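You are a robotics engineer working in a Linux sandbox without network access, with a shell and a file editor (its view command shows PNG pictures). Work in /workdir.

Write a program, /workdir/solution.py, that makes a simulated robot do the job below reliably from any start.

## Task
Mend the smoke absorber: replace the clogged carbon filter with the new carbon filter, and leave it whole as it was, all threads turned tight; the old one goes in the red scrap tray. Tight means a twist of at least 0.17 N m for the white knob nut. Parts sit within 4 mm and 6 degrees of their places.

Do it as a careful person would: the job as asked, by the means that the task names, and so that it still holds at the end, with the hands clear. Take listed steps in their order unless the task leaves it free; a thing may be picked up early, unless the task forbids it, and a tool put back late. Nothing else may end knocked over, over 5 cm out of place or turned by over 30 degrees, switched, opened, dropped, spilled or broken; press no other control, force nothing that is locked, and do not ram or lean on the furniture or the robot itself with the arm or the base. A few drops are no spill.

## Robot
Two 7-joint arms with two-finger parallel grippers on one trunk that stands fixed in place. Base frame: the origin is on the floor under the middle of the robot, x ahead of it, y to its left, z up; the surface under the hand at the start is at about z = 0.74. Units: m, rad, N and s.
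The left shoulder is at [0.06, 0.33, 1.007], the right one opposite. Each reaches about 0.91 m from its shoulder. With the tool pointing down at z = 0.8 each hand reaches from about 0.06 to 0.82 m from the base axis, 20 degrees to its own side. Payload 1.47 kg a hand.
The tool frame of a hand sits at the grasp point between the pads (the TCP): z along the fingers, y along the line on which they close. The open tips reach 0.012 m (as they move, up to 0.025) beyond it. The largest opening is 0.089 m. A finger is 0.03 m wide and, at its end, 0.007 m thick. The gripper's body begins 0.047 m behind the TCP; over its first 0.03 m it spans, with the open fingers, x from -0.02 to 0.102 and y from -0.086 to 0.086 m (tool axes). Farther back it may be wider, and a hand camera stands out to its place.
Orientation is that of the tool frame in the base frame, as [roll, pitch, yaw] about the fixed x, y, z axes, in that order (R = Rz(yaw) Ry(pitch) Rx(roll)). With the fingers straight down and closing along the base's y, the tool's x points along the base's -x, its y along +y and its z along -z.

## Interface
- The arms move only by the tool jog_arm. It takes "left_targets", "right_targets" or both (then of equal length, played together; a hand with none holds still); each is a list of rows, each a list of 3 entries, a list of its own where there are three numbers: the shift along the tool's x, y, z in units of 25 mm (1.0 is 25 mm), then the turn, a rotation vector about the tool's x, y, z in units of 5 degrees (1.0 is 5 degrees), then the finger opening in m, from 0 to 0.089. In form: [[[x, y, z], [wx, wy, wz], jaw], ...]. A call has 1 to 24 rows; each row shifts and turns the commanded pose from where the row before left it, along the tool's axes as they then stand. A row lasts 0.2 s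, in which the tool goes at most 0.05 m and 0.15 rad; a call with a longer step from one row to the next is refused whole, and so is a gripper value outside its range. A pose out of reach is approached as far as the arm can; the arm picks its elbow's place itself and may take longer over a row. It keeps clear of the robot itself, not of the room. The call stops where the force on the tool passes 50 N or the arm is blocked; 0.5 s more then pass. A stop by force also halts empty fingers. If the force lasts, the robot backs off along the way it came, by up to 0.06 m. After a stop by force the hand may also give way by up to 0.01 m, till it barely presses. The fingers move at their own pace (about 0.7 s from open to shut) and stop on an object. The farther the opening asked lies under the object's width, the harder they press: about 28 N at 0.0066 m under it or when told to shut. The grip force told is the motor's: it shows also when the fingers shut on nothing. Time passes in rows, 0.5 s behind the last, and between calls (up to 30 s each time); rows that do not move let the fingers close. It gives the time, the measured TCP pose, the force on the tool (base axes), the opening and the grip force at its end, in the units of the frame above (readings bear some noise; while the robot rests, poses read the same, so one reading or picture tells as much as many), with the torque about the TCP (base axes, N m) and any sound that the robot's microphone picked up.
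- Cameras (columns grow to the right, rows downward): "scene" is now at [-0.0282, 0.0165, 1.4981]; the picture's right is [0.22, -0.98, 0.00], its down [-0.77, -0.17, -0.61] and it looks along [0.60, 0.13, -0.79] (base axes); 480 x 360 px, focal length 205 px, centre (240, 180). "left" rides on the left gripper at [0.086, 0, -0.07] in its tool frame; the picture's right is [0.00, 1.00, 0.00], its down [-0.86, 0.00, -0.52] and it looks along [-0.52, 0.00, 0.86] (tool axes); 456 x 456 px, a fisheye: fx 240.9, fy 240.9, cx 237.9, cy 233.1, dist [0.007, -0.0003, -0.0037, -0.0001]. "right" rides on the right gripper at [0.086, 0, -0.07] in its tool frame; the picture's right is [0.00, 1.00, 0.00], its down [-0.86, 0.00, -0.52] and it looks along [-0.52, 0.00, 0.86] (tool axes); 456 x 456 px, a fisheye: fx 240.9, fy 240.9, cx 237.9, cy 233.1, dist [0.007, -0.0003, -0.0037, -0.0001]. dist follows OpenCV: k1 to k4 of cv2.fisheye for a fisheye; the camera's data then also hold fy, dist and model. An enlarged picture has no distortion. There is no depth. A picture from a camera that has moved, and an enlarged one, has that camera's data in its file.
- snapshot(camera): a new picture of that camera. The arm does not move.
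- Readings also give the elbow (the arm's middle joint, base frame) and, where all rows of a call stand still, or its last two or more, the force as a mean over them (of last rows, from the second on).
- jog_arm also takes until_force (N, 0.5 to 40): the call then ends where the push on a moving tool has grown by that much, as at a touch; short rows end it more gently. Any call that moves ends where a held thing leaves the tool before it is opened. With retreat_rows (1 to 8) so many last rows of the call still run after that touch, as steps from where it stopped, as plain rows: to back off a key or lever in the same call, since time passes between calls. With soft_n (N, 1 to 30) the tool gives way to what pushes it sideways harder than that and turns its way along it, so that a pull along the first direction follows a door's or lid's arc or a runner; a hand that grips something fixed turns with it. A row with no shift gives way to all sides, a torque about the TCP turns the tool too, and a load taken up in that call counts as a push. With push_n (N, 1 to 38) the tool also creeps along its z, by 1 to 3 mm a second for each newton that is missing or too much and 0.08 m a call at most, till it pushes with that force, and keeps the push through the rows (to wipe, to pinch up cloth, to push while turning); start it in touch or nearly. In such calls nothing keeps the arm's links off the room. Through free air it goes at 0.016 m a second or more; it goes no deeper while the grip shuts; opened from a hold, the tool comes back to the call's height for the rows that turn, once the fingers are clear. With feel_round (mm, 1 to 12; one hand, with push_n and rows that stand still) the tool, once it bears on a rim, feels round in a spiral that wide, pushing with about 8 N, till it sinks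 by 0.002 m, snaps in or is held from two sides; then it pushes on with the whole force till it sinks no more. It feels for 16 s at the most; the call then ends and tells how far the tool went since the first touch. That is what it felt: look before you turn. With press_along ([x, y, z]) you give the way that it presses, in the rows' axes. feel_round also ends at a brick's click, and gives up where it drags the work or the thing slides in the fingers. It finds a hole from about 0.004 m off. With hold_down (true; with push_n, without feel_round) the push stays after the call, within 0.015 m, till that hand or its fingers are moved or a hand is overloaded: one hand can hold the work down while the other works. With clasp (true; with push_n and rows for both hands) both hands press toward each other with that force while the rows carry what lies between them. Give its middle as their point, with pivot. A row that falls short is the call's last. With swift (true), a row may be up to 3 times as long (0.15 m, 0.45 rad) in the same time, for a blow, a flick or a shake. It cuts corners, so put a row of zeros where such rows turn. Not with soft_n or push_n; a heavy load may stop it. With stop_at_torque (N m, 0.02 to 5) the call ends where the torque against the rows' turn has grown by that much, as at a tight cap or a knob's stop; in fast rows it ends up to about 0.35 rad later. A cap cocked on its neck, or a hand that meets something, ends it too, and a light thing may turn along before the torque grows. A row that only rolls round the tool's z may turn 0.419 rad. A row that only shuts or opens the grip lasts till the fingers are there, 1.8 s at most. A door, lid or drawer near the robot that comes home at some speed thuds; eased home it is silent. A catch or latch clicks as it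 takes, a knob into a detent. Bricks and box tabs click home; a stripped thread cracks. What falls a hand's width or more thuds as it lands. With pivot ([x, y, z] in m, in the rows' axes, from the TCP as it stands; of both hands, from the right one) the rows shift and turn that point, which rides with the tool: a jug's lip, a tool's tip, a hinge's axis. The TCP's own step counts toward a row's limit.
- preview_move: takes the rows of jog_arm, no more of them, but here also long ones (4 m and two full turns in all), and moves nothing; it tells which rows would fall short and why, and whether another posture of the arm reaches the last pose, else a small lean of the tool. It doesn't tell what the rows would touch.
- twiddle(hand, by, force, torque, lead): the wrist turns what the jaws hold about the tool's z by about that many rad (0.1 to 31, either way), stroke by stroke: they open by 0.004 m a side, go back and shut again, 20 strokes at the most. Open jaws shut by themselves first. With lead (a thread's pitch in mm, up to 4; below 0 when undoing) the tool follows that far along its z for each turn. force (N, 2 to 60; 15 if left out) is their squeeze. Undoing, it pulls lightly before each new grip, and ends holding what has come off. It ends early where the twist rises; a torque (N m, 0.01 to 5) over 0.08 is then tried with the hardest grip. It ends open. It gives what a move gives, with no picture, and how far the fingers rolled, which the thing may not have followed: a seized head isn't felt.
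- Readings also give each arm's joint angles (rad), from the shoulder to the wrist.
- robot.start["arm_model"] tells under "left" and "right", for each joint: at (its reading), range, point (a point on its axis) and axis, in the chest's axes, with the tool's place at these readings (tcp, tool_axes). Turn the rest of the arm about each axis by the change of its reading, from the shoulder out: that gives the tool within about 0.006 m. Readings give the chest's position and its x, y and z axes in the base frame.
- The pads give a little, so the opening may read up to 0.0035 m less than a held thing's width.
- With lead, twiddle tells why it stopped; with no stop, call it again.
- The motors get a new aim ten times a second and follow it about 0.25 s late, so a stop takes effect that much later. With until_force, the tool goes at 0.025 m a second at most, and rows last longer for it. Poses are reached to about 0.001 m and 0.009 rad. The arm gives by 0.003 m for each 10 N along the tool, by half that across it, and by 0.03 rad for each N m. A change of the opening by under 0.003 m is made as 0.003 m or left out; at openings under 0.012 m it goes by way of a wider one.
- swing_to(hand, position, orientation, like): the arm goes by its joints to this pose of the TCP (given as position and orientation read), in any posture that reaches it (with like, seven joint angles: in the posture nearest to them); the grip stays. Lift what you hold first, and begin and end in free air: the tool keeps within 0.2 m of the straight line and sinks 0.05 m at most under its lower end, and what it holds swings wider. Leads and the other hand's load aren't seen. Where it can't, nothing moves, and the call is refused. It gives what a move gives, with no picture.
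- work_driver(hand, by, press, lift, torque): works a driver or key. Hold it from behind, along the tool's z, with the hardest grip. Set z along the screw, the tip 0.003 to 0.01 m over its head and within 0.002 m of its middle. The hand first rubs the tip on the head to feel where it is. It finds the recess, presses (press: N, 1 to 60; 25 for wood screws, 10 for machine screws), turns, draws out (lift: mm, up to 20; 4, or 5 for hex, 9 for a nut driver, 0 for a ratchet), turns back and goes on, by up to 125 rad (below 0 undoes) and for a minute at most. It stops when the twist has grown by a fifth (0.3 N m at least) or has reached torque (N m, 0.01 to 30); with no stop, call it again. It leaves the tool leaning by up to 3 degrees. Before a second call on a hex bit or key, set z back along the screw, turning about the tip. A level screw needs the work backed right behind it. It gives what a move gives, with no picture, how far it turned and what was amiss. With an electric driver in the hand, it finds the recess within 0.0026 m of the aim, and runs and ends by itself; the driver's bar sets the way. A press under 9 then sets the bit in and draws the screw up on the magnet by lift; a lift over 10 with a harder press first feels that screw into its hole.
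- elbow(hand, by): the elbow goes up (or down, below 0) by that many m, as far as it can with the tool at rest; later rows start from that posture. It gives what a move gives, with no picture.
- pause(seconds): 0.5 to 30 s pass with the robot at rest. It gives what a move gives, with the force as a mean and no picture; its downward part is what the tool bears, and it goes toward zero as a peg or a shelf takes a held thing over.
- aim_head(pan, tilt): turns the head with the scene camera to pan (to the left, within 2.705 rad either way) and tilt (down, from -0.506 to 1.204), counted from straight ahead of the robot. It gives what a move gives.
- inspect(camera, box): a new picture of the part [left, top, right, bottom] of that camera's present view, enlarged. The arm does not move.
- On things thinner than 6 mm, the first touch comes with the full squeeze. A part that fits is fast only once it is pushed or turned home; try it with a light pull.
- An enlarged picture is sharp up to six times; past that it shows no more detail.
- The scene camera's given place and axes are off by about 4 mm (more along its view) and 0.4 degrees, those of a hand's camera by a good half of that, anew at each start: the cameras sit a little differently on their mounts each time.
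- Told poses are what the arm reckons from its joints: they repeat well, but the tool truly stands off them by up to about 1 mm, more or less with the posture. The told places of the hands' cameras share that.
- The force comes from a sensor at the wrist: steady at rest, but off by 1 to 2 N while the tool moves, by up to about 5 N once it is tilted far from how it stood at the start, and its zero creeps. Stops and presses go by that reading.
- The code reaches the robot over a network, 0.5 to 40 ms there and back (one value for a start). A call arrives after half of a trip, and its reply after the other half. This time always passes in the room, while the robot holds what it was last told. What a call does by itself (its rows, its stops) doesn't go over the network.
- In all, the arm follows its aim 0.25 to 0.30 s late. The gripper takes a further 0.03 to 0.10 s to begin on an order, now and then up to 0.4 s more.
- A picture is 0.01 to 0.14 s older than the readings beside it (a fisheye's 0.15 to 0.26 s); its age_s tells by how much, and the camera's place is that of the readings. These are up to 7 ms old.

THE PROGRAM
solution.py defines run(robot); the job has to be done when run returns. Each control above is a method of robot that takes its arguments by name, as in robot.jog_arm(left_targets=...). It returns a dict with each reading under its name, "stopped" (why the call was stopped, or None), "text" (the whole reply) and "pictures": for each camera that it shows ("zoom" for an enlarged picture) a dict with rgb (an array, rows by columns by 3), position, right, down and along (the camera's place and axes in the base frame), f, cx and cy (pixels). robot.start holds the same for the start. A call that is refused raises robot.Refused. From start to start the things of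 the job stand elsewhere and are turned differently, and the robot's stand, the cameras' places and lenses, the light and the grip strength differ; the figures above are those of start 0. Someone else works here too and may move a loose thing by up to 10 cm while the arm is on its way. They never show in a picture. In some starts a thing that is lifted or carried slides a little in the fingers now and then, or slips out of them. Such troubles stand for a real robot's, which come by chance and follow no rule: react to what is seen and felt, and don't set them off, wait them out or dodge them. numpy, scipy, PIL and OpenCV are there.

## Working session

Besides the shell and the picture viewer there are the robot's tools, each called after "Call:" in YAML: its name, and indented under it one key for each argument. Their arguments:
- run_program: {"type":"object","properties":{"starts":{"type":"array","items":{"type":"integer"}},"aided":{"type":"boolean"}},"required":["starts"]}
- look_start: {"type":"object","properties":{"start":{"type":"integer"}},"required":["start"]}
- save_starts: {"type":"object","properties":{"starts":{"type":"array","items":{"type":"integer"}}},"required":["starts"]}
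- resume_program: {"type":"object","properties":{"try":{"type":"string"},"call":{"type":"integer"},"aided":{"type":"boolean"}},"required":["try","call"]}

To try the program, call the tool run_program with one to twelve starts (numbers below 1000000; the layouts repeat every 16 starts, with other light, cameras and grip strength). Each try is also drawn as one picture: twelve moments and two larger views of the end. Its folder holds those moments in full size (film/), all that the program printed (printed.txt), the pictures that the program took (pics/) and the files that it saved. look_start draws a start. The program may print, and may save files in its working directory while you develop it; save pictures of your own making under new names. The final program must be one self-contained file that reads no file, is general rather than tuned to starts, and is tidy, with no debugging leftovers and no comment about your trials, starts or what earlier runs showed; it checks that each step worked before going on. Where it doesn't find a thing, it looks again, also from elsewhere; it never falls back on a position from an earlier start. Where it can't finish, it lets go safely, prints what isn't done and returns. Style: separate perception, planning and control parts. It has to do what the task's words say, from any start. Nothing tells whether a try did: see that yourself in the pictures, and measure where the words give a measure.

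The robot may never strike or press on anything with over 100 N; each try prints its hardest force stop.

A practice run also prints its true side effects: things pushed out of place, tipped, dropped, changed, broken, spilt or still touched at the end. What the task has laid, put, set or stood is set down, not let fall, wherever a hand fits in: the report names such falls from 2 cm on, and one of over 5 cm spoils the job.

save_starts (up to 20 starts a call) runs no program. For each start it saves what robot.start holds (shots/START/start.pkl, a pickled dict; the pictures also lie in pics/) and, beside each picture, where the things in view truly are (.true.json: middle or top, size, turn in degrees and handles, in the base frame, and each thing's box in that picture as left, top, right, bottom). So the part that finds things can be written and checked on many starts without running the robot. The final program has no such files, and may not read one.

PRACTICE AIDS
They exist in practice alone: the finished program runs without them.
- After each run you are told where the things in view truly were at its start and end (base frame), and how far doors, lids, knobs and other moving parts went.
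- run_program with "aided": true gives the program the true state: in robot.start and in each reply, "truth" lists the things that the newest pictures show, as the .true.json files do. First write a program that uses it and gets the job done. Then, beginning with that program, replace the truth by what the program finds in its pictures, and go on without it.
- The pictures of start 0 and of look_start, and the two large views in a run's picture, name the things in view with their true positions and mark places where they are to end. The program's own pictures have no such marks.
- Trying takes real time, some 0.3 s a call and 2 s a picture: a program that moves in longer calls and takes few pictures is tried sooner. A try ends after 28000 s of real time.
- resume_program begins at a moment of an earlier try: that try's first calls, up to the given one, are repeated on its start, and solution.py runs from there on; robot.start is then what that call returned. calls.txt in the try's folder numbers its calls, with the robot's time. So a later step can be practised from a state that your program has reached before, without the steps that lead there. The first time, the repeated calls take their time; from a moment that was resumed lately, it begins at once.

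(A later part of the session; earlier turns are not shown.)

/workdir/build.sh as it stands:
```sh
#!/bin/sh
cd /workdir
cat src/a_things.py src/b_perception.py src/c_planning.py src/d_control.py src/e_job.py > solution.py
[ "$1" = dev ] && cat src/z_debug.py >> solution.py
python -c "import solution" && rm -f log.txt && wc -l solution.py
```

```bash
cd /workdir && cat src/c_planning.py src/d_control.py
```

```text
# ======================================================================================
# Planning
# ======================================================================================

SIDES = {"left": 1, "right": -1}
DOWN = np.diag([-1.0, 1.0, -1.0, 1.0])   # fingers down, closing along y
FINGERTIP = 0.025      # beyond the TCP
FULLY_OPEN = 0.089
WRIST_BACK, WRIST_ASIDE = 0.2466, 0.076   # the wrist's place, from the TCP
STRETCH = 0.644        # the most from shoulder to wrist
WRIST_TURN = 2.8       # of the last joint, either way
OWN_WIDTH = 0.43       # the arms stay this near the robot's middle plane, since a wall may stand beside it
BOARD_TOP = BENCH + 0.28
BOARD_LEAN = 0.4       # the leaflets lean back from the work by more than this for each m of height
CARRY = BENCH + 0.100  # a carried thing's foot passes over the absorber's handle
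NUDGE = 0.007          # the absorber itself is lifted no more than this


def hand_spheres(opening):
    """Centres (tool frame) and radii of spheres that cover a hand with its camera."""
    spheres = [(0.080, 0, -0.072, 0.028), (0.05, 0, -0.11, 0.03), (0, 0, -0.16, 0.045), (0, 0, -0.24, 0.06)]
    for side in (-1, 1):
        spheres += [(x, side * (opening / 2 + 0.003), 0.015, 0.009) for x in (-0.008, 0.008)]
        spheres += [(0, side * (opening / 2 + 0.010), -0.012, 0.017), (0, side * 0.025, -0.09, 0.04),
                    (0, side * (opening / 2 + 0.020), -0.05, 0.022)]
    spheres = np.array(spheres)
    return spheres[:, :3], spheres[:, 3]


def footprint(shape):
    """Points that cover a thing's foot, closest along its rim."""
    if shape is NUT:
        return circle(NUT_RADIUS, 0.0, 8)
    half = shape.outline.corners.max(0)
    rim = [point for t in np.linspace(-1, 1, 13) for side in (-1, 1) for point in ((t, side, 0), (side, t, 0))]
    return np.array(rim + list(product(np.linspace(-0.6, 0.6, 4), np.linspace(-0.6, 0.6, 4), [0]))) * half


def path(start, goal, turn, count):
    """Poses on a straight line after start, turning by the given angle about the vertical."""
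    rest = turn_of(np.linalg.inv(frame(yaw=turn) @ start) @ goal)
    poses = []
    for part in np.arange(1, count + 1) / count:
        pose = frame(yaw=part * turn) @ start @ offset(turn=part * rest)
        pose[:3, 3] = start[:3, 3] + part * (goal[:3, 3] - start[:3, 3])
        poses.append(pose)
    return np.array(poses)


class Arm:
    """Kinematics of one arm."""

    def __init__(self, side, readings):
        model = readings["arm_model"][side]
        chest = offset(readings["chest position"], Rotation.from_matrix(np.array(readings["chest axes"]).T).as_rotvec())
        self.side, self.sign = side, SIDES[side]
        self.at, self.limits = np.array(model["at"]), np.array(model["range"])
        self.points = place(chest, model["point"])
        self.axes = np.array(model["axis"]) @ chest[:3, :3].T
        self.tool = chest @ offset(model["tcp"], Rotation.from_matrix(np.array(model["tool_axes"]).T).as_rotvec())
        self.shoulder = self.points[1]
        self.parked = frame((0.34, self.shoulder[1], BOARD_TOP + 0.08), np.pi) @ DOWN

    def forward(self, joints):
        """The tool's pose, and a point on each joint's axis with that axis."""
        turns = Rotation.from_rotvec(self.axes * (joints - self.at)[:, None]).as_matrix()
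        motion, points, axes = np.eye(4), [], []
        for point, axis, turn in zip(self.points, self.axes, turns):
            points.append(motion[:3, :3] @ point + motion[:3, 3])
            axes.append(motion[:3, :3] @ axis)
            motion[:3, 3] += motion[:3, :3] @ (point - turn @ point)
            motion[:3, :3] = motion[:3, :3] @ turn
        return motion @ self.tool, np.array(points), np.array(axes)

    def follow(self, joints, pose, free=np.ones(7), steps=2):
        """The posture at a pose by the least motion of the joints, which is how the arm jogs."""
        for _ in range(steps):
            tool, points, axes = self.forward(joints)
            miss = np.concatenate([pose[:3, 3] - tool[:3, 3], turn_of(pose @ np.linalg.inv(tool))])
            slopes = np.vstack([np.cross(axes, tool[:3, 3] - points).T, axes.T]) * free
            change = slopes.T @ np.linalg.solve(slopes @ slopes.T + 1e-5 * np.eye(6), miss)
            joints = joints + change / max(1.0, abs(change).max() / 0.4)
        return joints

    def posture(self, pose):
        """The posture at a pose that has the elbow straight up."""
        guess = np.array([-self.sign * self.heading(pose), 0.2, 0.0, 1.8, 0.0, 1.2, self.wind(pose)])
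        return self.follow(guess, pose, np.array([1, 1, 0, 1, 1, 1, 1]), 12)

    def _to_wrist(self, poses):
        along = poses[..., :3, 2]
        line = poses[..., :3, 3] - WRIST_BACK * along - self.shoulder
        aside = line - along * (line * along).sum(-1, keepdims=True)
        return line - WRIST_ASIDE * aside / np.linalg.norm(aside, axis=-1, keepdims=True)

    def slack(self, poses):
        """How much farther the arm could stretch."""
        return STRETCH - np.linalg.norm(self._to_wrist(poses), axis=-1)

    def heading(self, poses):
        line = self._to_wrist(poses)
        return np.arctan2(line[..., 1], line[..., 0])

    def wind(self, poses):
        """The last joint's angle: 0 with the camera on the side away from the shoulder."""
        return wrap(self.sign * (yaw_of(poses) - self.heading(poses)))

    def turn(self, start, goals):
        """The hand's turn about the vertical that keeps the last joint in its range."""
        return self.sign * (self.wind(goals) - self.wind(start)) + self.heading(goals) - self.heading(start)

    def upright(self, position, wind=0.0):
        """The pose with the fingers straight down and the last joint at this angle."""
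        return frame(position, self.heading(frame(position) @ DOWN) + np.pi + self.sign * wind) @ DOWN

    def drawn_in(self, pose):
        """The pose, moved toward the shoulder until it is in easy reach."""
        way = np.array([np.cos(self.heading(pose)), np.sin(self.heading(pose)), 0.0])
        while self.slack(pose) < 0.006:
            pose = frame(-0.002 * way) @ pose
        return pose

    def width(self, joints):
        """How far the elbow's housing stands out to the arm's own side."""
        _, points, axes = self.forward(joints)
        return self.sign * points[3, 1] + max(0.085 * self.sign * axes[3, 1], 0.02)


class Room:
    """The bench with what stands on it."""

    def __init__(self, free, clutter, centre, things):
        def depth(mask):
            return cv2.distanceTransform(mask.astype(np.uint8), cv2.DIST_L2, 5) * MAP_STEP

        self.to_edge = depth(free) - depth(~free)
        self.to_clutter = np.minimum(depth(~clutter), 1.0) - depth(clutter)
        self.centre, self.things = centre, things

    def note(self, thing, pose):
        """Records a thing's new pose; what sits in it goes along."""
        for other in self.things:
            if other.holder is thing:
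                other.pose = pose @ np.linalg.inv(thing.pose) @ other.pose
        thing.pose = pose

    @staticmethod
    def _look_up(grid, points):
        cells = np.clip(np.rint((points[..., :2] - MAP_CENTRE) / MAP_STEP) + MAP_CELLS, 0, 2 * MAP_CELLS).astype(int)
        return grid[cells[..., 1], cells[..., 0]]

    def _to_things(self, points, ignore):
        gap = np.full(points.shape[:-1], 1.0)
        for thing in self.things:
            if thing.holder is None and thing not in ignore:
                local = (points - thing.pose[:3, 3]) @ thing.pose[:3, :3]
                beyond = abs(local[..., :2]) - thing.shape.outline.corners.max(0)[:2]
                beyond = np.concatenate([beyond, local[..., 2:] - thing.shape.height], -1)
                beside = np.linalg.norm(np.maximum(beyond, 0), axis=-1) + np.minimum(beyond.max(-1), 0)
                gap = np.minimum(gap, beside)
        return gap

    def floor_gap(self, points, ignore):
        """From points on the bench to its edge or to the next thing."""
        return np.minimum(self._look_up(self.to_edge, points), self._to_things(points, ignore))

    def air_gap(self, points, ignore):
        """From points over the bench to the next thing."""
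        way = points[..., :2] - self.centre
        back = BOARD_LEAN * (points[..., 2:] - BENCH) / (np.linalg.norm(way, axis=-1, keepdims=True) + 1e-9)
        beside = self._look_up(self.to_clutter, self.centre + way * np.maximum(1 - back, 0))
        return np.minimum(np.maximum(beside, points[..., 2] - BOARD_TOP), self._to_things(points, ignore))

    def hand_gap(self, tools, opening, ignore=()):
        centres, radii = hand_spheres(opening)
        points = place(tools, centres)
        return (np.minimum(self.air_gap(points, ignore), OWN_WIDTH + 0.03 - abs(points[..., 1])) - radii).min(-1)

    def spots(self, shape, near, ignore, span=0.4, turns=(0.0,)):
        """Poses on the bench around near where such a thing has room, and the gap left around each."""
        axis = np.arange(-round(span / 0.01), round(span / 0.01) + 1) * 0.01
        centres = np.array([(near[0, 3] + x, near[1, 3] + y, BENCH) for x in axis for y in axis])
        centres = centres[self.floor_gap(centres, ignore) > shape.outline.corners.max(0)[:2].min()]
        poses = frame(centres[:, None], yaw_of(near) + np.asarray(turns)).reshape(-1, 4, 4)
        gaps = self.floor_gap(place(poses, footprint(shape)), ignore).min(-1)
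        return poses[gaps > 0.004], gaps[gaps > 0.004]


def shortfall(value, wanted, least):
    """A cost that is 0 from wanted upward, 1 at least and infinite under it."""
    return np.where(value < least, np.inf, np.clip((wanted - value) / (wanted - least), 0, 1) ** 2)


def opening_for(shape):
    return 0.036 if shape is NUT else 0.030


def grasps(shape):
    """The tool's poses in a thing's frame, with their costs. A lean lengthens the reach."""
    if shape is NUT:
        ways = product(np.radians(np.arange(0, 360, 30)), [0.0])
    else:
        ways = product((0.0, np.pi), np.radians([0, 10, 20, 30]))
    return [(frame((0, 0, shape.shoulder + 0.0025 + 0.015 * np.sin(lean)), yaw) @ DOWN
             @ offset(turn=(0, lean, 0)) @ frame((0, 0, -FINGERTIP)), 1.5 * lean) for yaw, lean in ways]


@dataclass
class Goals:
    """Poses where a thing may be set, their costs, and what holds it there."""
    poses: np.ndarray
    costs: np.ndarray
    holder: Thing = None


@dataclass
class Transfer:
    side: str
    grasp: np.ndarray
    goal: np.ndarray
    cost: float


class Planner:
    def __init__(self, arms, room):
        self.arms, self.room = arms, room

    @staticmethod
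    def carry_height(shape):
        return BENCH + NUDGE if shape is CLOSED_ABSORBER else CARRY

    def _stance_costs(self, arm, shape, poses, grasp, ignore):
        """Of holding a thing at these poses and at carrying height over them."""
        tools = poses @ grasp
        lifted = tools.copy()
        lifted[:, 2, 3] += np.maximum(self.carry_height(shape) - poses[:, 2, 3], 0)
        costs = shortfall(arm.slack(lifted), 0.02, 0.0) + shortfall(WRIST_TURN - abs(arm.wind(tools)), 0.4, 0.0)
        some = np.isfinite(costs)
        costs[some] += 2 * shortfall(self.room.hand_gap(tools[some], opening_for(shape), ignore), 0.015, -0.002)
        return costs

    def _options(self, thing, goals, sides):
        """For each arm and grasp that can take the thing: the costs of setting it at each goal."""
        for side, (grasp, cost) in product(sides, grasps(thing.shape)):
            arm = self.arms[side]
            cost += self._stance_costs(arm, thing.shape, thing.pose[None], grasp, (thing, thing.holder))[0]
            if np.isfinite(cost):
                turns = arm.turn(thing.pose @ grasp, goals.poses @ grasp)
                costs = cost + goals.costs + 0.1 * abs(turns)
                if thing.shape is CLOSED_ABSORBER:
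                    costs[abs(turns) > np.pi] = np.inf
                yield side, grasp, costs + self._stance_costs(arm, thing.shape, goals.poses, grasp,
                                                              (thing, goals.holder))

    def least_costs(self, thing, goals):
        options = [costs for _, _, costs in self._options(thing, goals, SIDES)]
        return np.min(options + [np.full(len(goals.poses), np.inf)], axis=0)

    def way_is_clear(self, arm, thing, grasp, goal):
        """Whether the thing, lifted to its carrying height, gets to over the goal."""
        height = self.carry_height(thing.shape)
        start, end = (raised(pose, max(height - pose[2, 3], 0)) @ grasp for pose in (thing.pose, goal))
        tools = path(start, end, arm.turn(start, end), 12)
        feet = place(tools @ np.linalg.inv(grasp), footprint(thing.shape))
        others = self.room.things if height == CARRY else (thing,)
        return (self.room.hand_gap(tools, thing.shape.grip, others).min() > -0.002
                and self.room.air_gap(feet[2:], others).min() > 0.002)

    def transfer(self, thing, goals, sides=SIDES):
        """The best way to take a thing to one of the goals, or None."""
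        found = [Transfer(side, grasp, goals.poses[index], costs[index])
                 for side, grasp, costs in self._options(thing, goals, sides)
                 for index in np.argsort(costs)[:8] if np.isfinite(costs[index])]
        for plan in sorted(found, key=lambda plan: plan.cost):
            if self.way_is_clear(self.arms[plan.side], thing, plan.grasp, plan.goal):
                return plan
        return None

    def wrench_costs(self, side, nuts):
        """Of turning nuts at these poses round and round with one hand."""
        arm = self.arms[side]
        tools = nuts[:, None] @ np.array([grasp for grasp, _ in grasps(NUT)])
        gaps = self.room.hand_gap(tools, opening_for(NUT), self.room.things).min(-1)
        return (shortfall(arm.slack(frame((0, 0, CARRY - BENCH - NUT_SEAT)) @ tools[:, 0]), 0.04, 0.008)
                + 2 * shortfall(gaps, 0.025, 0.005))

    def spots_for(self, thing, ignore=()):
        """Where a part may lie meanwhile: near by, and with room around it."""
        if thing.shape is NUT:
            poses, gaps = self.room.spots(NUT, thing.pose, (thing, *ignore), 0.3)
            costs = 4 * apart(poses, thing.pose) + 2 * shortfall(gaps, 0.045, 0.012)
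        else:
            turns = np.radians(np.arange(-180, 180, 15))
            poses, gaps = self.room.spots(thing.shape, thing.pose, (thing, *ignore), 0.45, turns)
            costs = 2 * apart(poses, thing.pose) + 3 * shortfall(gaps, 0.025, 0.004)
        return Goals(poses, costs)

    def work_pose(self, absorber, tray, new_filter):
        """Where the absorber should stand so that the whole job is in reach and its parts find room."""
        poses, gaps = self.room.spots(absorber.shape, absorber.pose, (absorber,), 0.2,
                                      np.radians(np.arange(-90, 91, 15)))
        costs = (6 * apart(poses, absorber.pose) + 0.5 * abs(wrap(yaw_of(poses) - yaw_of(absorber.pose)))
                 + 3 * shortfall(gaps, 0.025, 0.008))
        for end in (-1, 1):
            nuts = poses @ frame((end * STUD_X, 0, NUT_SEAT))
            costs += np.min([self.wrench_costs(side, nuts) for side in SIDES], axis=0)
        poses, costs = poses[np.isfinite(costs)], costs[np.isfinite(costs)]
        none = np.zeros(len(poses))
        costs += self.least_costs(absorber, Goals(poses, none))
        scrap = [Thing("", FILTER, pose, tray) for pose in tray_goals(tray).poses]
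        for sources in (scrap, [new_filter]):
            ways = [self.least_costs(source, Goals(poses @ frame((0, 0, FILTER_SEAT), yaw), none, absorber))
                    for source in sources for yaw in (0, np.pi)]
            costs += np.minimum(np.min(ways, axis=0), 8.0)
        best, least = None, np.inf
        for _ in range(40):
            index = costs.argmin() if costs.size else None
            if index is None or costs[index] + 1.0 >= least:
                break
            total = costs[index] + self._cost_of_parking(absorber, poses[index])
            if total < least:
                best, least = poses[index], total
            alike = (apart(poses, poses[index]) < 0.025) & (abs(wrap(yaw_of(poses) - yaw_of(poses[index]))) < 0.3)
            costs[alike] = np.inf
        return best

    def _cost_of_parking(self, absorber, pose):
        """Of laying the grille aside once the absorber has been moved to this pose."""
        if self.transfer(absorber, Goals(pose[None], np.zeros(1))) is None:
            return np.inf
        was, absorber.pose = absorber.pose, pose
        grille = Thing("", GRILLE, raised(pose, BODY_TOP), absorber)
        plan = self.transfer(grille, self.spots_for(grille))
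        absorber.pose = was
        return plan.cost if plan else np.inf

    def route(self, arm, joints, pose, opening):
        """Postures to swing through so that an empty hand gets to the pose, or None."""
        tool = arm.forward(joints)[0]
        for height in (0.0, BENCH + 0.2, BOARD_TOP + 0.06):
            over = [arm.drawn_in(raised(end, height - end[2, 3])) for end in (tool, pose) if end[2, 3] < height - 0.01]
            postures = [arm.posture(stop) for stop in over + [pose]]
            between = joint_path([joints] + postures, 0.15)
            gaps = self.room.hand_gap(np.array([arm.forward(q)[0] for q in between]), opening)
            if gaps.min() >= min(0.015, gaps[0] - 0.002, gaps[-1] - 0.002):
                return postures
        return None


def joint_path(postures, step):
    """The postures with more between them, so that no joint moves by over step from one to the next."""
    return np.vstack([postures[0]] + [np.linspace(a, b, int(abs(b - a).max() / step) + 2)[1:]
                                      for a, b in zip(postures, postures[1:])])


def first_route(arm, joints):
    """Postures that lead from any start to the parked one, before anything is known of the room.

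    The hand gets no lower and the arm no wider than they are, or than is safe anywhere.
    """
    centres, radii = hand_spheres(FULLY_OPEN)

    def extents(posture):
        tool, points, _ = arm.forward(posture)
        hand = place(tool, centres)
        return np.array([arm.width(posture), (arm.sign * hand[:, 1] + radii).max(), -(hand[:, 2] - radii).min(),
                         -(arm.sign * hand[:, 1] - radii).min(), -arm.sign * points[3, 1]])

    bounds = np.maximum([OWN_WIDTH, OWN_WIDTH + 0.02, -BOARD_TOP - 0.02, -0.05, -0.15], extents(joints) + 0.002)

    def excess(postures):
        return max((extents(posture) - bounds).max() for posture in joint_path([joints] + postures, 0.08))

    goal = arm.posture(arm.parked)
    best, least = [goal], excess([goal])
    chance = np.random.default_rng(0)
    for _ in range(400):
        if least <= 0:
            break
        vias = best[:-1] or list(np.linspace(joints, goal, 4)[1:3])
        vias = [np.clip(via + chance.normal(0, 0.15, 7), arm.limits[:, 0] + 0.1, arm.limits[:, 1] - 0.1) for via in vias]
        if (over := excess(vias + [goal])) < least:
            best, least = vias + [goal], over
    return best


def tray_goals(tray):
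    turns = np.array([quarter * np.pi / 2 for quarter in range(4)])
    return Goals(tray.pose @ frame((0, 0, TRAY_FLOOR), turns), np.zeros(4), tray)


def pocket_goals(absorber):
    return Goals(absorber.pose @ frame((0, 0, FILTER_SEAT), np.array([0, np.pi])), np.zeros(2), absorber)


# ======================================================================================
# Control
# ======================================================================================

SHUT = 0.0             # the hardest grip
LIGHT_GRIP = 0.021     # on a nut: the pads slip before its thread is strained
TOUCH = 3.0            # N
STROKE = 5.4           # of the wrist, when turning a nut


class Trouble(Exception):
    """A step went wrong."""


class Rig:
    """The robot's controls with their latest readings."""

    def __init__(self, robot):
        self.robot, self.readings = robot, robot.start

    def call(self, control, **arguments):
        """Runs a control; tells why it was stopped, or None."""
        try:
            self.readings = getattr(self.robot, control)(**arguments)
        except self.robot.Refused as refusal:
            raise Trouble(f"{control} was refused: {refusal}") from refusal
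        return self.readings["stopped"]

    def enlarge(self, camera, corners):
        return self.robot.inspect(camera=camera, box=[int(value) for value in corners])["pictures"]["zoom"]

    def scene_picture(self, pan, points):
        """An enlarged picture of the points from the head."""
        self.call("aim_head", pan=pan, tilt=0.88)
        self.call("pause", seconds=0.5)
        whole = View(self.robot.snapshot(camera="scene")["pictures"]["scene"])
        pixels = np.clip(whole.project(np.asarray(points)), 0, np.array(whole.seen.shape[::-1]) - 1)
        return self.enlarge("scene", [*pixels.min(0), *pixels.max(0)])


class Hand:
    """One arm with its gripper and camera."""

    def __init__(self, rig, side):
        self.rig, self.side = rig, side
        self.arm = Arm(side, rig.readings)
        self.lens = rig.readings["pictures"][side]
        self.camera = np.linalg.inv(self.pose) @ View(self.lens).camera
        self.mount = None      # correction of the camera's told place, once it is measured
        self.jaw = FULLY_OPEN
        self.load = None       # the thing held
        self.hold = None       # its pose in the tool frame

    def _reading(self, name):
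        return np.array(self.rig.readings[f"{self.side}_{name}"])

    @property
    def pose(self):
        return offset(self._reading("position"), Rotation.from_euler("xyz", self._reading("orientation")).as_rotvec())

    @property
    def joints(self):
        return self._reading("joint angles")

    @property
    def gap(self):
        return float(self._reading("finger_gap"))

    @property
    def lift(self):
        """The upward force on the tool."""
        return self._reading("force")[2]

    @property
    def twist(self):
        """The torque on the tool against tightening."""
        return self._reading("ft_torque")[2]

    # ---- moving ----

    def _jog(self, steps, **options):
        """Runs steps given as poses relative to the tool; tells why they were stopped, or None."""
        rows = [[(step[:3, 3] / 0.025).tolist(), (np.degrees(turn_of(step)) / 5).tolist(), self.jaw] for step in steps]
        for first in range(0, len(rows), 24):
            if stopped := self.rig.call("jog_arm", **{f"{self.side}_targets": rows[first:first + 24]}, **options):
                return stopped
        return None

    def _trace(self, poses, **options):
        return self._jog(np.linalg.inv(np.concatenate([self.pose[None], poses[:-1]])) @ poses, **options)

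    def _line(self, goal, turn, step):
        start = self.pose
        turn = wrap(yaw_of(goal) - yaw_of(start)) if turn is None else turn
        angle = abs(turn) + np.linalg.norm(turn_of(np.linalg.inv(frame(yaw=turn) @ start) @ goal))
        return path(start, goal, turn, 1 + int(max(np.linalg.norm(goal[:3, 3] - start[:3, 3]) / step, angle / 0.12)))

    def rest(self):
        self._jog([np.eye(4)])

    def glide(self, goal, turn=None, step=0.025):
        """Goes straight to a pose. Where the elbow would stray, it is first set upright."""
        poses = self._line(goal, turn, step)
        while len(poses):
            joints, count = self.joints, 0
            for pose in poses:
                joints = self.arm.follow(joints, pose)
                if count and (self.arm.width(joints) > OWN_WIDTH or abs(joints[2]) > 1.2):
                    break
                count += 1
            if stopped := self._trace(poses[:count]):
                raise Trouble(f"the {self.side} arm was stopped: {stopped}")
            poses = poses[count:]
            if len(poses):
                self.swing([self.arm.posture(self.pose)])

    def settle(self, goal):
        """Goes to a pose near by as exactly as the arm can."""
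        for _ in range(3):
            miss = np.linalg.inv(self.pose) @ goal
            if np.linalg.norm(miss[:3, 3]) < 0.0003 and np.linalg.norm(turn_of(miss)) < 0.004:
                return
            self.glide(goal)

    def feel(self, rise, force=TOUCH):
        """Goes straight up or down, slowly at the last; tells whether it met something."""
        slow = min(abs(rise), 0.012)
        heights = np.concatenate([np.linspace(0, abs(rise) - slow, 2 + int((abs(rise) - slow) / 0.005))[1:],
                                  abs(rise) - np.linspace(slow, 0, 2 + int(slow / 0.0021))[1:]])
        poses = np.array([raised(self.pose, np.sign(rise) * height) for height in heights if height > 0])
        return self._trace(poses, until_force=force) is not None

    def swing(self, postures):
        """Goes through postures by the joints, in legs short enough to keep to the planned way."""
        for joints in postures:
            change = abs(joints - self.joints)
            legs = 1 + int(max(change[:6].max() / 1.0, change[6] / 2.9))
            for leg in np.linspace(self.joints, joints, legs + 1)[1:]:
                pose = self.arm.forward(leg)[0]
                stopped = self.rig.call("swing_to", hand=self.side, position=pose[:3, 3].tolist(), like=leg.tolist(),
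                                        orientation=Rotation.from_matrix(pose[:3, :3]).as_euler("xyz").tolist())
                if stopped:
                    raise Trouble(f"the {self.side} arm was stopped: {stopped}")

    def roll(self, angle, rise=0.0, row=0.4, **options):
        """Turns about the tool's axis, clockwise from above; tells why it was stopped, or None."""
        count = 1 + int(abs(angle) / row)
        return self._jog([offset((0, 0, -rise / count), (0, 0, angle / count))] * count, **options)

    def wind_up(self, direction):
        """Rolls back as far as a whole stroke needs; direction 1 is for tightening."""
        self.roll(self.arm.sign * self.joints[6] - direction * STROKE / 2)

    # ---- gripping ----

    def set_jaw(self, opening):
        if opening != self.jaw:
            self.jaw = opening
            self.rest()

    def grips(self, shape):
        return abs(self.gap - shape.grip) < 0.004

    def let_go(self):
        shape, self.load = self.load.shape, None
        self.set_jaw(opening_for(shape))

    def pulls_free(self):
        """Tries the held nut with a light pull, and goes back if its thread holds it."""
        height = self.pose[2, 3]
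        self._jog([frame((0, 0, -0.0025))])
        free = self.pose[2, 3] - height > 0.0012 and self.lift > -2.0
        if not free:
            self._jog([frame((0, 0, 0.0025))])
        return free

    # ---- looking ----

    def picture(self, points):
        """An enlarged picture that holds the points, taken once the hand has come to rest."""
        self.rest()
        camera = self.pose @ self.camera
        local = (np.asarray(points) - camera[:3, 3]) @ camera[:3, :3]
        slopes = np.clip(local[:, :2] / np.maximum(local[:, 2:], 1e-3), -1.4, 1.4)
        corners = np.array(list(product(*zip(slopes.min(0), slopes.max(0)))))
        lengths = np.linalg.norm(corners, axis=1, keepdims=True) + 1e-9
        pixels = [self.lens["cx"], self.lens["cy"]] + self.lens["f"] * np.arctan(lengths) * corners / lengths
        inner = [pixels[:2, 0].max(), pixels[::2, 1].max(), pixels[2:, 0].min(), pixels[1::2, 1].min()]
        return self.rig.enlarge(self.side, np.clip(inner, 0, len(self.lens["rgb"]) - 1))

    def view(self, picture, hide_load=True):
        """The picture just taken, without what the hand itself covers."""
        view = View(picture, np.eye(4) if self.mount is None else self.mount)
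        inner = self.gap / 2
        for side in (-1, 1):
            for width, outer, back, front in ((0.016, inner + 0.010, 0.0, FINGERTIP),
                                              (0.017, inner + 0.020, -0.025, 0.0),
                                              (0.02, inner + 0.035, -0.06, -0.025)):
                corners = list(product((-width, width), (side * inner, side * outer), (back, front)))
                view.hide(place(self.pose, corners))
        view.hide(place(self.pose, list(product((-0.04, 0.04), (-0.06, 0.06), (-0.08, -0.05)))))
        if self.load and hide_load:
            view.hide(place(self.pose @ self.hold, self.load.shape.outline.corners * (1.02, 1.02, 1.0)))
        return view
```

```bash
cd /workdir && cat src/e_job.py src/z_debug.py
```

```text
# ======================================================================================
# The job
# ======================================================================================

LOOSE = 0.13    # someone else may move a loose thing nearly this far
TRIES = 5


def around(pose, radius, height):
    return place(frame(pose[:3, 3]), circle(radius, height, 12))


class Job:
    def __init__(self, robot):
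        self.rig = Rig(robot)
        self.hands = {side: Hand(self.rig, side) for side in SIDES}
        self.absorber = Thing("smoke absorber", CLOSED_ABSORBER)
        self.tray = Thing("scrap tray", TRAY)
        self.new_filter = Thing("new filter", FILTER)
        self.old_filter = Thing("clogged filter", CLOGGED_FILTER, holder=self.absorber)
        self.grille = Thing("grille", GRILLE, holder=self.absorber)
        self.nuts = [Thing(f"{which} nut", NUT, holder=self.absorber) for which in ("first", "second")]
        self.things = [self.absorber, self.tray, self.new_filter, self.old_filter, self.grille, *self.nuts]
        self.room = self.planner = self.scene = self.home = None
        self.scene_error = None   # of the head's camera, as a shift over the bench

    # ---- getting about ----

    def travel(self, hand, pose):
        """Brings an empty hand to a pose, with the other one out of the way."""
        for other in self.hands.values():
            if other is not hand:
                self.park(other)
        self._go(hand, pose)

    def _go(self, hand, pose):
        miss = np.linalg.inv(hand.pose) @ pose
        if np.linalg.norm(miss[:3, 3]) > 0.004 or np.linalg.norm(turn_of(miss)) > 0.03:
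            route = self.planner.route(hand.arm, hand.joints, pose, hand.jaw)
            if route is None:
                raise Trouble(f"no clear way for the {hand.side} hand")
            hand.swing(route)

    def park(self, hand):
        self._go(hand, hand.arm.parked)

    def look_from(self, hand, pose, shape):
        """Goes to where a thing under this pose of the tool is in good view."""
        height = pose[2, 3] + (0.036 if shape is NUT else 0.06)
        pose = hand.arm.drawn_in(raised(pose, max(height, CARRY + FINGERTIP + 0.01) - pose[2, 3]))
        hand.set_jaw(min(hand.jaw, opening_for(shape)) if self.room.hand_gap(pose, FULLY_OPEN) < 0.015 else hand.jaw)
        self.travel(hand, pose)
        if shape is NUT:
            hand.set_jaw(0.05)
        elif self.room.hand_gap(pose, FULLY_OPEN) >= 0.015:
            hand.set_jaw(FULLY_OPEN)

    # ---- finding things ----

    def survey(self):
        """Finds the things on the bench, and the room between them, with the head's camera."""
        for pan, side in ((0.0, 0.42), (0.25, 0.6), (-0.25, 0.6)):
            self.scene = self.rig.scene_picture(pan, list(product((0.25, 1.0), (-side, side), (BENCH,))))
            if not (missing := self.read_scene()):
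                return
        raise Trouble(f"the {missing[0].name} is not to be seen")

    def read_scene(self):
        """Takes things' places from the last picture of the head; gives those that it does not show."""
        view = View(self.scene)
        if self.scene_error is not None:
            view.camera = frame(self.scene_error) @ view.camera
        loose = [thing for thing in self.things if thing.holder is None]
        missing = []
        for thing in loose:
            known = thing.pose is not None
            guess = frame((*thing.pose[:2, 3], BENCH), yaw_of(thing.pose)) if known else frame((*MAP_CENTRE, BENCH))
            score, pose = search(view, thing.shape, guess, 0.25 if known else 0.45, 3)[0]
            if score < 0.62:
                missing.append(thing)
            elif not known or apart(pose, thing.pose) > 0.003:
                if thing.shape.symmetry == np.pi / 2 and thing is not self.tray:
                    pose = along_tab(view, fit_outline([view], thing.shape, pose, RESTING).pose)
                self.room.note(thing, pose) if known else setattr(thing, "pose", pose)
        if not missing:
            self.room = Room(*bench_map(view, loose), self.room.centre if self.room else self.absorber.pose[:2, 3],
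                             self.things)
            self.planner = Planner({side: hand.arm for side, hand in self.hands.items()}, self.room)
        return missing

    def sight(self, hand, thing, radius, picture=None):
        """Looks for a resting thing within radius of its known place; tells whether it is there."""
        shape = thing.shape
        picture = picture or hand.picture(around(thing.pose, shape.radius + radius / 1.5, shape.top))
        view = hand.view(picture)
        score, pose = search(view, shape, thing.pose, radius, 1 if radius < 0.05 else 3)[0]
        fit = fit_outline([view], shape, pose, RESTING * (1, 1, 1, 1, 1, shape is not NUT), 0.004 if shape is not NUT else 0.002)
        if score < 0.55 or fit.support < 0.45 or fit.count < 12:
            return False
        pose = frame((*fit.pose[:2, 3], thing.pose[2, 3]), yaw_of(fit.pose))
        if shape in (FILTER, CLOGGED_FILTER):
            pose = along_tab(view, pose)
        self.room.note(thing, pose)
        if thing is self.absorber and self.old_filter.holder is thing and self.grille.holder is None and not hand.load:
            self.old_filter.pose = along_tab(view, self.old_filter.pose)
        return True

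    def locate(self, hand, thing, grasp):
        """Measures a thing's pose from over its grasp; tells whether it was about where it was thought to be."""
        self.calibrate(hand)
        seen = thing if thing.holder is None or thing.shape is NUT else thing.holder
        expected = thing.pose
        self.look_from(hand, thing.pose @ grasp, thing.shape)
        if not (self.sight(hand, seen, 0.012 if seen.shape is NUT else 0.025) or self.find_again(hand, seen)):
            raise Trouble(f"the {thing.name} is not to be found")
        return apart(thing.pose, expected) < 0.015 and abs(wrap(yaw_of(thing.pose) - yaw_of(expected), np.pi)) < 0.2

    def find_again(self, hand, thing):
        thing = thing.holder or thing
        self.look_from(hand, hand.arm.upright((*thing.pose[:2, 3], BENCH + 0.13)), thing.shape)
        if self.sight(hand, thing, LOOSE):
            return True
        for other in self.hands.values():
            self.park(other)
        self.survey()
        return True

    def calibrate(self, hand):
        """Measures the mount of a hand's camera, from three sides of the absorber."""
        if hand.mount is not None:
            return
        absorber, views = self.absorber, []
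        surveyed = absorber.pose
        for wind in (0.0, 2.1, -2.1):
            self.look_from(hand, hand.arm.upright((*absorber.pose[:2, 3], BENCH + 0.13), wind), absorber.shape)
            picture = hand.picture(around(absorber.pose, absorber.shape.radius + 0.017, absorber.shape.top))
            views.append(hand.view(picture))
            if not self.sight(hand, absorber, 0.025, picture):
                self.find_again(hand, absorber)
                raise Trouble("the absorber was not at its place")
        fit = fit_outline(views, absorber.shape, absorber.pose, RESTING, 0.009, MOUNT_ERROR)
        if fit.support < 0.6:
            raise Trouble("the views of the absorber do not agree")
        hand.mount = fit.mount
        measured = frame((*fit.pose[:2, 3], BENCH), yaw_of(fit.pose))
        if self.scene_error is None:
            self.scene_error = (measured - surveyed)[:3, 3] * (apart(measured, surveyed) < 0.02)
            self.read_scene()
        self.room.note(absorber, measured)

    # ---- handling things ----

    def pick(self, thing, goals, sides=SIDES):
        """Takes a thing up with a grasp that suits one of its goals; gives the hand and the plan."""
        looked_with = None
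        for _ in range(TRIES):
            plan = self.planner.transfer(thing, goals(), [looked_with] if looked_with else sides)
            if plan is None and not looked_with:
                raise Trouble(f"no way to move the {thing.name}")
            if plan and looked_with:
                break
            looked_with = plan.side if plan and self.locate(self.hands[plan.side], thing, plan.grasp) else None
        else:
            raise Trouble(f"the {thing.name} does not stay in place")
        hand, target = self.hands[plan.side], thing.pose @ plan.grasp
        over = raised(target, thing.shape.height - thing.shape.shoulder + 0.006)
        if abs(hand.arm.turn(hand.pose, over)) > 0.3:
            self.look_from(hand, target, thing.shape)
        hand.set_jaw(opening_for(thing.shape))
        hand.glide(raised(over, max(hand.pose[2, 3] - over[2, 3] - 0.02, 0)))
        if thing.holder is None or thing is self.grille:
            hand.glide(over)
        hand.settle(raised(over, hand.pose[2, 3] - over[2, 3]))
        if hand.feel(target[2, 3] - hand.pose[2, 3]):
            raise Trouble(f"the fingers met something over the {thing.name}")
        hand.set_jaw(SHUT)
        if not hand.grips(thing.shape):
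            raise Trouble(f"the fingers missed the {thing.name}")
        hand.load, hand.hold = thing, np.linalg.inv(plan.grasp)
        self.lift(hand)
        return hand, plan

    def lift(self, hand):
        thing = hand.load
        rise = self.planner.carry_height(thing.shape) - (hand.pose @ hand.hold)[2, 3]
        caught = hand.feel(rise, 20.0 if thing is self.absorber else 6.0)
        thing.holder = None
        if thing is self.grille:
            self.absorber.shape = OPEN_ABSORBER
        if caught or not hand.grips(thing.shape):
            raise Trouble(f"the {thing.name} did not come up")

    def carry(self, hand, goal, aside=0.0):
        """Takes the held thing to over the goal, or with the camera trailing to that far short of it."""
        over = raised(goal, self.planner.carry_height(hand.load.shape) - goal[2, 3]) @ np.linalg.inv(hand.hold)
        if aside:
            over = hand.arm.drawn_in(frame(-aside * frame(yaw=yaw_of(over))[:3, 0]) @ over)
        hand.glide(over, hand.arm.turn(hand.pose, over), 0.02)
        if not hand.grips(hand.load.shape):
            raise Trouble(f"the {hand.load.name} slipped out")

    def check_hold(self, hand, picture):
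        """Measures how the thing sits in the fingers."""
        shape = hand.load.shape
        fit = fit_outline([hand.view(picture, False)], shape, hand.pose @ hand.hold, PINCHED, 0.008 if shape is not NUT else 0.003)
        return fit

    def set_down(self, hand, goal, holder):
        """Lowers the held thing to the goal by touch, and lets go once it is borne there."""
        thing, target = hand.load, goal @ np.linalg.inv(hand.hold)
        hand.settle(raised(target, hand.pose[2, 3] - target[2, 3]))
        touched = hand.feel(target[2, 3] - hand.pose[2, 3] - 0.006, 10.0 if thing is self.absorber else TOUCH)
        if not touched or abs(hand.pose[2, 3] - target[2, 3]) > 0.005:
            raise Trouble(f"the {thing.name} did not come down at its place")
        hand.let_go()
        self.room.note(thing, goal)
        thing.holder = holder
        if thing is self.grille and holder:
            self.absorber.shape = CLOSED_ABSORBER
        self.withdraw(hand)

    def withdraw(self, hand):
        hand.glide(raised(hand.pose, max(CARRY + FINGERTIP + 0.01 - hand.pose[2, 3], 0.0)))

    def move(self, thing, goals):
        """Takes a thing to one of its goals."""
        hand, plan = self.pick(thing, goals)
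        holder, goal = goals().holder, plan.goal
        if thing is not self.absorber:
            self.carry(hand, goal, 0.045 if holder else 0.0)
            points = place(hand.pose @ hand.hold, thing.shape.outline.corners * 1.1)
            if holder:
                points = np.vstack([points, place(holder.pose, holder.shape.outline.corners * 1.1)])
            picture = hand.picture(points)
            self.check_hold(hand, picture)
            if holder:
                relative = np.linalg.inv(holder.pose) @ goal
                self.sight(hand, holder, 0.025, picture)
                goal = holder.pose @ relative
        self.carry(hand, goal)
        self.set_down(hand, goal, holder)

    # ---- nuts ----

    def stud(self, nut, height=NUT_SEAT):
        return self.absorber.pose @ frame(((2 * self.nuts.index(nut) - 1) * STUD_X, 0, height))

    def wrench(self, nut):
        """The hand that suits turning this nut."""
        costs = {side: self.planner.wrench_costs(side, self.stud(nut)[None])[0] for side in SIDES}
        side = min(costs, key=costs.get)
        if not np.isfinite(costs[side]):
            raise Trouble(f"the {nut.name} is out of reach")
        return self.hands[side]

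    def reach_for_nut(self, nut, direction):
        """Brings the open fingers around a nut on its stud, wound up for a stroke."""
        for _ in range(TRIES):
            hand = self.wrench(nut)
            grasp = np.linalg.inv(nut.pose) @ hand.arm.upright(nut.pose[:3, 3] + (0, 0, 0.0025 + FINGERTIP))
            if self.locate(hand, nut, grasp):
                break
        else:
            raise Trouble(f"the {nut.name} does not stay in place")
        hand.jaw = opening_for(NUT)
        hand.wind_up(direction)
        target = frame((nut.pose @ grasp)[:3, 3], yaw_of(hand.pose) + np.pi) @ DOWN
        hand.settle(raised(target, NUT.height + 0.004))
        if hand.feel(target[2, 3] - hand.pose[2, 3]):
            raise Trouble(f"the fingers met something over the {nut.name}")
        hand.settle(target)
        return hand

    def unscrew(self, nut):
        hand = self.reach_for_nut(nut, -1)
        for stroke in range(16):
            hand.set_jaw(SHUT if stroke == 0 else LIGHT_GRIP)
            if not hand.grips(NUT):
                raise Trouble(f"the fingers missed the {nut.name}")
            rise = min(PITCH * STROKE / (2 * np.pi), NUT_SEAT + NUT_TRAVEL + BENCH - nut.pose[2, 3])
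            if hand.roll(-STROKE, rise):
                raise Trouble(f"the {nut.name} does not turn")
            nut.pose = raised(nut.pose, rise)
            if nut.pose[2, 3] > BENCH + NUT_SEAT + NUT_TRAVEL - 0.0005 and hand.pulls_free():
                break
            hand.set_jaw(opening_for(NUT))
            hand.roll(STROKE)
        else:
            raise Trouble(f"the {nut.name} does not come off")
        hand.set_jaw(SHUT)
        plan = self.nut_spot(nut, hand)
        hand.load, hand.hold = nut, np.linalg.inv(plan.grasp)
        self.lift(hand)
        hand.roll(-hand.arm.turn(hand.pose, nut.pose @ plan.grasp))
        self.carry(hand, plan.goal)
        self.check_hold(hand, hand.picture(around(hand.pose @ hand.hold, 0.02, 0.01)))
        self.set_down(hand, plan.goal, None)

    def nut_spot(self, nut, hand):
        """Plans where a nut is to lie, leaving room for the grille."""
        kept = self.planner.transfer(self.grille, self.planner.spots_for(self.grille))
        if kept:
            self.things.append(Thing("room for the grille", GRILLE, kept.goal))
        plan = self.planner.transfer(nut, self.planner.spots_for(nut), [hand.side])
        if kept:
            self.things.pop()
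        if plan is None:
            raise Trouble(f"no room for the {nut.name}")
        return plan

    def screw_on(self, nut):
        def goals():
            return Goals(self.stud(nut, NUT_SEAT + NUT_TRAVEL) @ frame(yaw=yaw_of(nut.pose) - yaw_of(self.absorber.pose))[None], np.zeros(1), self.absorber)

        hand, plan = self.pick(nut, goals, [self.wrench(nut).side])
        self.carry(hand, plan.goal)
        hand.wind_up(1)
        stud = self.stud(nut)
        picture = hand.picture(np.vstack([around(stud, 0.012, 0.0), around(hand.pose @ hand.hold, 0.016, NUT.top)]))
        self.check_hold(hand, picture)
        fit = fit_outline([hand.view(picture)], STUD, stud, RESTING * (1, 1, 1, 1, 1, 0), 0.003)
        target = frame((*fit.pose[:2, 3], plan.goal[2, 3]), yaw_of(hand.pose @ hand.hold)) @ np.linalg.inv(hand.hold)
        hand.settle(raised(target, 0.009))
        touched = hand.feel(-0.012)
        if not touched or abs(hand.pose[2, 3] - target[2, 3]) > 0.002:
            raise Trouble(f"the {nut.name} did not go onto its stud")
        lowest = BENCH + NUT_SEAT + 0.002 + FINGERTIP
        hand._jog([frame((0, 0, 0.001))])
        for stroke in range(14):
            hand.set_jaw(LIGHT_GRIP)
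            sink = np.clip(hand.pose[2, 3] - lowest, 0, PITCH * STROKE / (2 * np.pi))
            seated = hand.roll(STROKE, -sink, stop_at_torque=0.17) or hand.twist > 0.08
            if stroke == 0 and hand.pulls_free():
                raise Trouble(f"the {nut.name} did not take its thread")
            hand.load, nut.holder = None, self.absorber
            hand.set_jaw(opening_for(NUT))
            hand.wind_up(1)
            if seated and self.tighten(hand):
                break
        else:
            raise Trouble(f"the {nut.name} does not get tight")
        nut.pose = frame((*hand.pose[:2, 3], BENCH + NUT_SEAT))
        self.withdraw(hand)

    def tighten(self, hand):
        idle = hand.twist
        hand.set_jaw(SHUT)
        for _ in range(4):
            hand.roll(0.2, row=0.0126, stop_at_torque=max(0.25 - (hand.twist - idle), 0.03))
            hand.rest()
            if not 0.04 < hand.twist - idle < 0.24:
                break
        tight = hand.twist - idle >= 0.24
        hand.set_jaw(opening_for(NUT))
        if not tight:
            hand.wind_up(1)
        return tight

    # ---- the steps ----

    def get_ready(self):
        for hand in self.hands.values():
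            hand.swing(first_route(hand.arm, hand.joints))
        self.survey()
        self.old_filter.pose = raised(self.absorber.pose, FILTER_SEAT)
        self.grille.pose = raised(self.absorber.pose, BODY_TOP)
        for nut in self.nuts:
            nut.pose = self.stud(nut)

    def bring_within_reach(self):
        nearest = max(self.hands.values(), key=lambda hand: hand.arm.slack(self.grille.pose @ DOWN))
        self.calibrate(nearest)
        self.home = self.absorber.pose
        pose = self.planner.work_pose(self.absorber, self.tray, self.new_filter)
        if pose is None:
            raise Trouble("no place on the bench puts the absorber in reach")
        if not np.allclose(pose, self.absorber.pose):
            self.move(self.absorber, lambda: Goals(pose[None], np.zeros(1)))

    def put_back(self):
        if apart(self.home, self.absorber.pose) > 0.01 or abs(wrap(yaw_of(self.home) - yaw_of(self.absorber.pose))) > 0.1:
            self.move(self.absorber, lambda: Goals(self.home[None], np.zeros(1)))

    def do(self):
        self.get_ready()
        self.bring_within_reach()
        for nut in self.nuts:
            self.unscrew(nut)
        self.move(self.grille, lambda: self.planner.spots_for(self.grille))
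        self.move(self.old_filter, lambda: tray_goals(self.tray))
        self.move(self.new_filter, lambda: pocket_goals(self.absorber))
        self.move(self.grille, lambda: Goals(raised(self.absorber.pose, BODY_TOP)[None], np.zeros(1), self.absorber))
        for nut in self.nuts:
            self.screw_on(nut)
        self.put_back()
        for hand in self.hands.values():
            self.park(hand)


def run(robot):
    try:
        Job(robot).do()
    except Trouble as trouble:
        print("Not done:", trouble)


# ---- development hooks (not part of the final program) ----
import pickle, time, traceback, zlib
np.set_printoptions(precision=2, suppress=True, linewidth=200)
_f = open('log.txt', 'a')
D = dict(job=None, truth=[], n=0, pics=[], width=0, t0=time.time())
def log(*a):
    _f.write(' '.join(map(str, a)) + '\n'); _f.flush()
TRUE = {'smoke absorber': 'smoke absorber', 'scrap tray': 'scrap tray', 'new filter': 'new carbon filter',
        'clogged filter': 'clogged carbon filter', 'grille': 'absorber grille', 'first nut': 'white knob nut', 'second nut': 'white knob nut'}
def true_of(name, near):
    c = [t for t in D['truth'] if t['name'] == TRUE.get(name) and 'centre' in t]
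    return min(c, key=lambda t: np.linalg.norm(np.array(t['centre']) - near[:3, 3])) if c else None
def versus(thing, pose):
    t = true_of(thing.name, pose)
    if not t: return ''
    mid = place(pose, [[0, 0, thing.shape.height / 2]])[0]
    return f"err{(np.array(t['centre'])[:2] - mid[:2]) * 1e3} dz{(t['foot_top_z'][0] - pose[2, 3]) * 1e3:.1f} yaw{np.degrees(wrap(np.radians(t['yaw']) - yaw_of(pose), np.pi)):.0f} tilt{t['tilt']}"
_call = Rig.call
def call(self, control, **a):
    D['n'] += 1
    stopped = _call(self, control, **a); r = self.readings; D['truth'] = r.get('truth', D['truth'])
    side = a.get('hand') or ('left' if 'left_targets' in a else 'right')
    h = D['job'].hands[side]; rows = a.get(side + '_targets', [])
    extra = [l[:150] for l in r['text'].split('\n') if l and not l.startswith(('left_', 'right_', 'chest', 'head', 'time_s', 'stopped in', 'left joints allow', 'right joints allow', 'stops so far'))]
    opts = {k: v for k, v in a.items() if k in ('until_force', 'stop_at_torque', 'push_n', 'feel_round')}
    like = f" dq{abs(np.array(a['like']) - h.joints).max():.2f}" if 'like' in a else ''
    log(f"  {D['n']} {r['time_s']} {control[:5]} {side[0]} n{len(rows)}{opts or ''}{like} p{h.pose[:3, 3] * 1e3} q3/7 {h.joints[[2, 6]]} w{h.arm.width(h.joints):.3f} F{np.array(r[side + '_force'])} T{h.twist} gap{h.gap * 1e3:.1f}",
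        ('HELD ' + versus(h.load, h.pose @ h.hold)) if h.load else '', (stopped or '')[:110], extra or '')
    return stopped
Rig.call = call
_enlarge = Rig.enlarge
def enlarge(self, camera, corners):
    D['n'] += 1
    z = self.robot.inspect(camera=camera, box=[int(v) for v in corners]); D['truth'] = z.get('truth', D['truth']); pic = z['pictures']['zoom']
    j = D['job']; h = j.hands.get(camera)
    D['pics'].append(dict(n=D['n'], camera=camera, pic=pic, truth=z.get('truth'), who=[f.name for f in traceback.extract_stack()[-6:-1] if f.name != 'wrapped'],
                          things={t.name: t.pose for t in j.things}, tool=h and h.pose, mount=h and h.mount, gap=h and h.gap, hold=h and h.hold, load=h and h.load and h.load.name))
    log('  picture', len(D['pics']) - 1, camera)
    return pic
Rig.enlarge = enlarge
_fit = fit_outline
def fit_outline(views, shape, guess, *a):
    f = _fit(views, shape, guess, *a); d = np.linalg.inv(guess) @ f.pose
    log(f"    fit {[k for k, v in globals().items() if v is shape][0]} sup{f.support:.2f} n{f.count} d{d[:3, 3] * 1e3}{np.degrees(turn_of(d))}", f"mount{f.mount[:3, 3] * 1e3}{np.degrees(turn_of(f.mount))}" if len(views) > 1 else '')
    return f
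_search = search
def search(view, shape, guess, radius, *a):
    r = _search(view, shape, guess, radius, *a)
    log(f"    search {[k for k, v in globals().items() if v is shape][0]} r{radius} {np.array([s for s, _ in r])} d{(r[0][1] - guess)[:2, 3] * 1e3}")
    return r
def trace(name):
    fn = getattr(Job, name)
    def wrapped(self, *a, **k):
        names = [x.name if isinstance(x, Thing) else x.side for x in a if isinstance(x, (Thing, Hand))]
        if name != 'sight': log(name.upper(), *names)
        try:
            r = fn(self, *a, **k)
        except Trouble as t:
            if not hasattr(t, 'logged'): t.logged = True; log('TROUBLE in', name, t)
            raise
        if name == 'sight': log('SIGHT', *names, r, versus(a[1], a[1].pose))
        return r
    setattr(Job, name, wrapped)
for _n, _v in list(vars(Job).items()):
    if callable(_v) and not _n.startswith('_') and _n not in ('stud', 'wrench', 'travel', 'park', 'look_from', 'withdraw', 'do'): trace(_n)
_init = Job.__init__
def init(self, robot):
    D['job'] = self; _init(self, robot)
Job.__init__ = init
_run = run
def run(robot):
    try:
        _run(robot)
    except Exception:
        log(traceback.format_exc()); print(traceback.format_exc()[-400:])
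    finally:
        log('END real', round(time.time() - D['t0']))
        pickle.dump(D['pics'], open('shots.pkl', 'wb'))
```

```bash
cd /workdir && ./build.sh dev
```

```text
1533 solution.py
```

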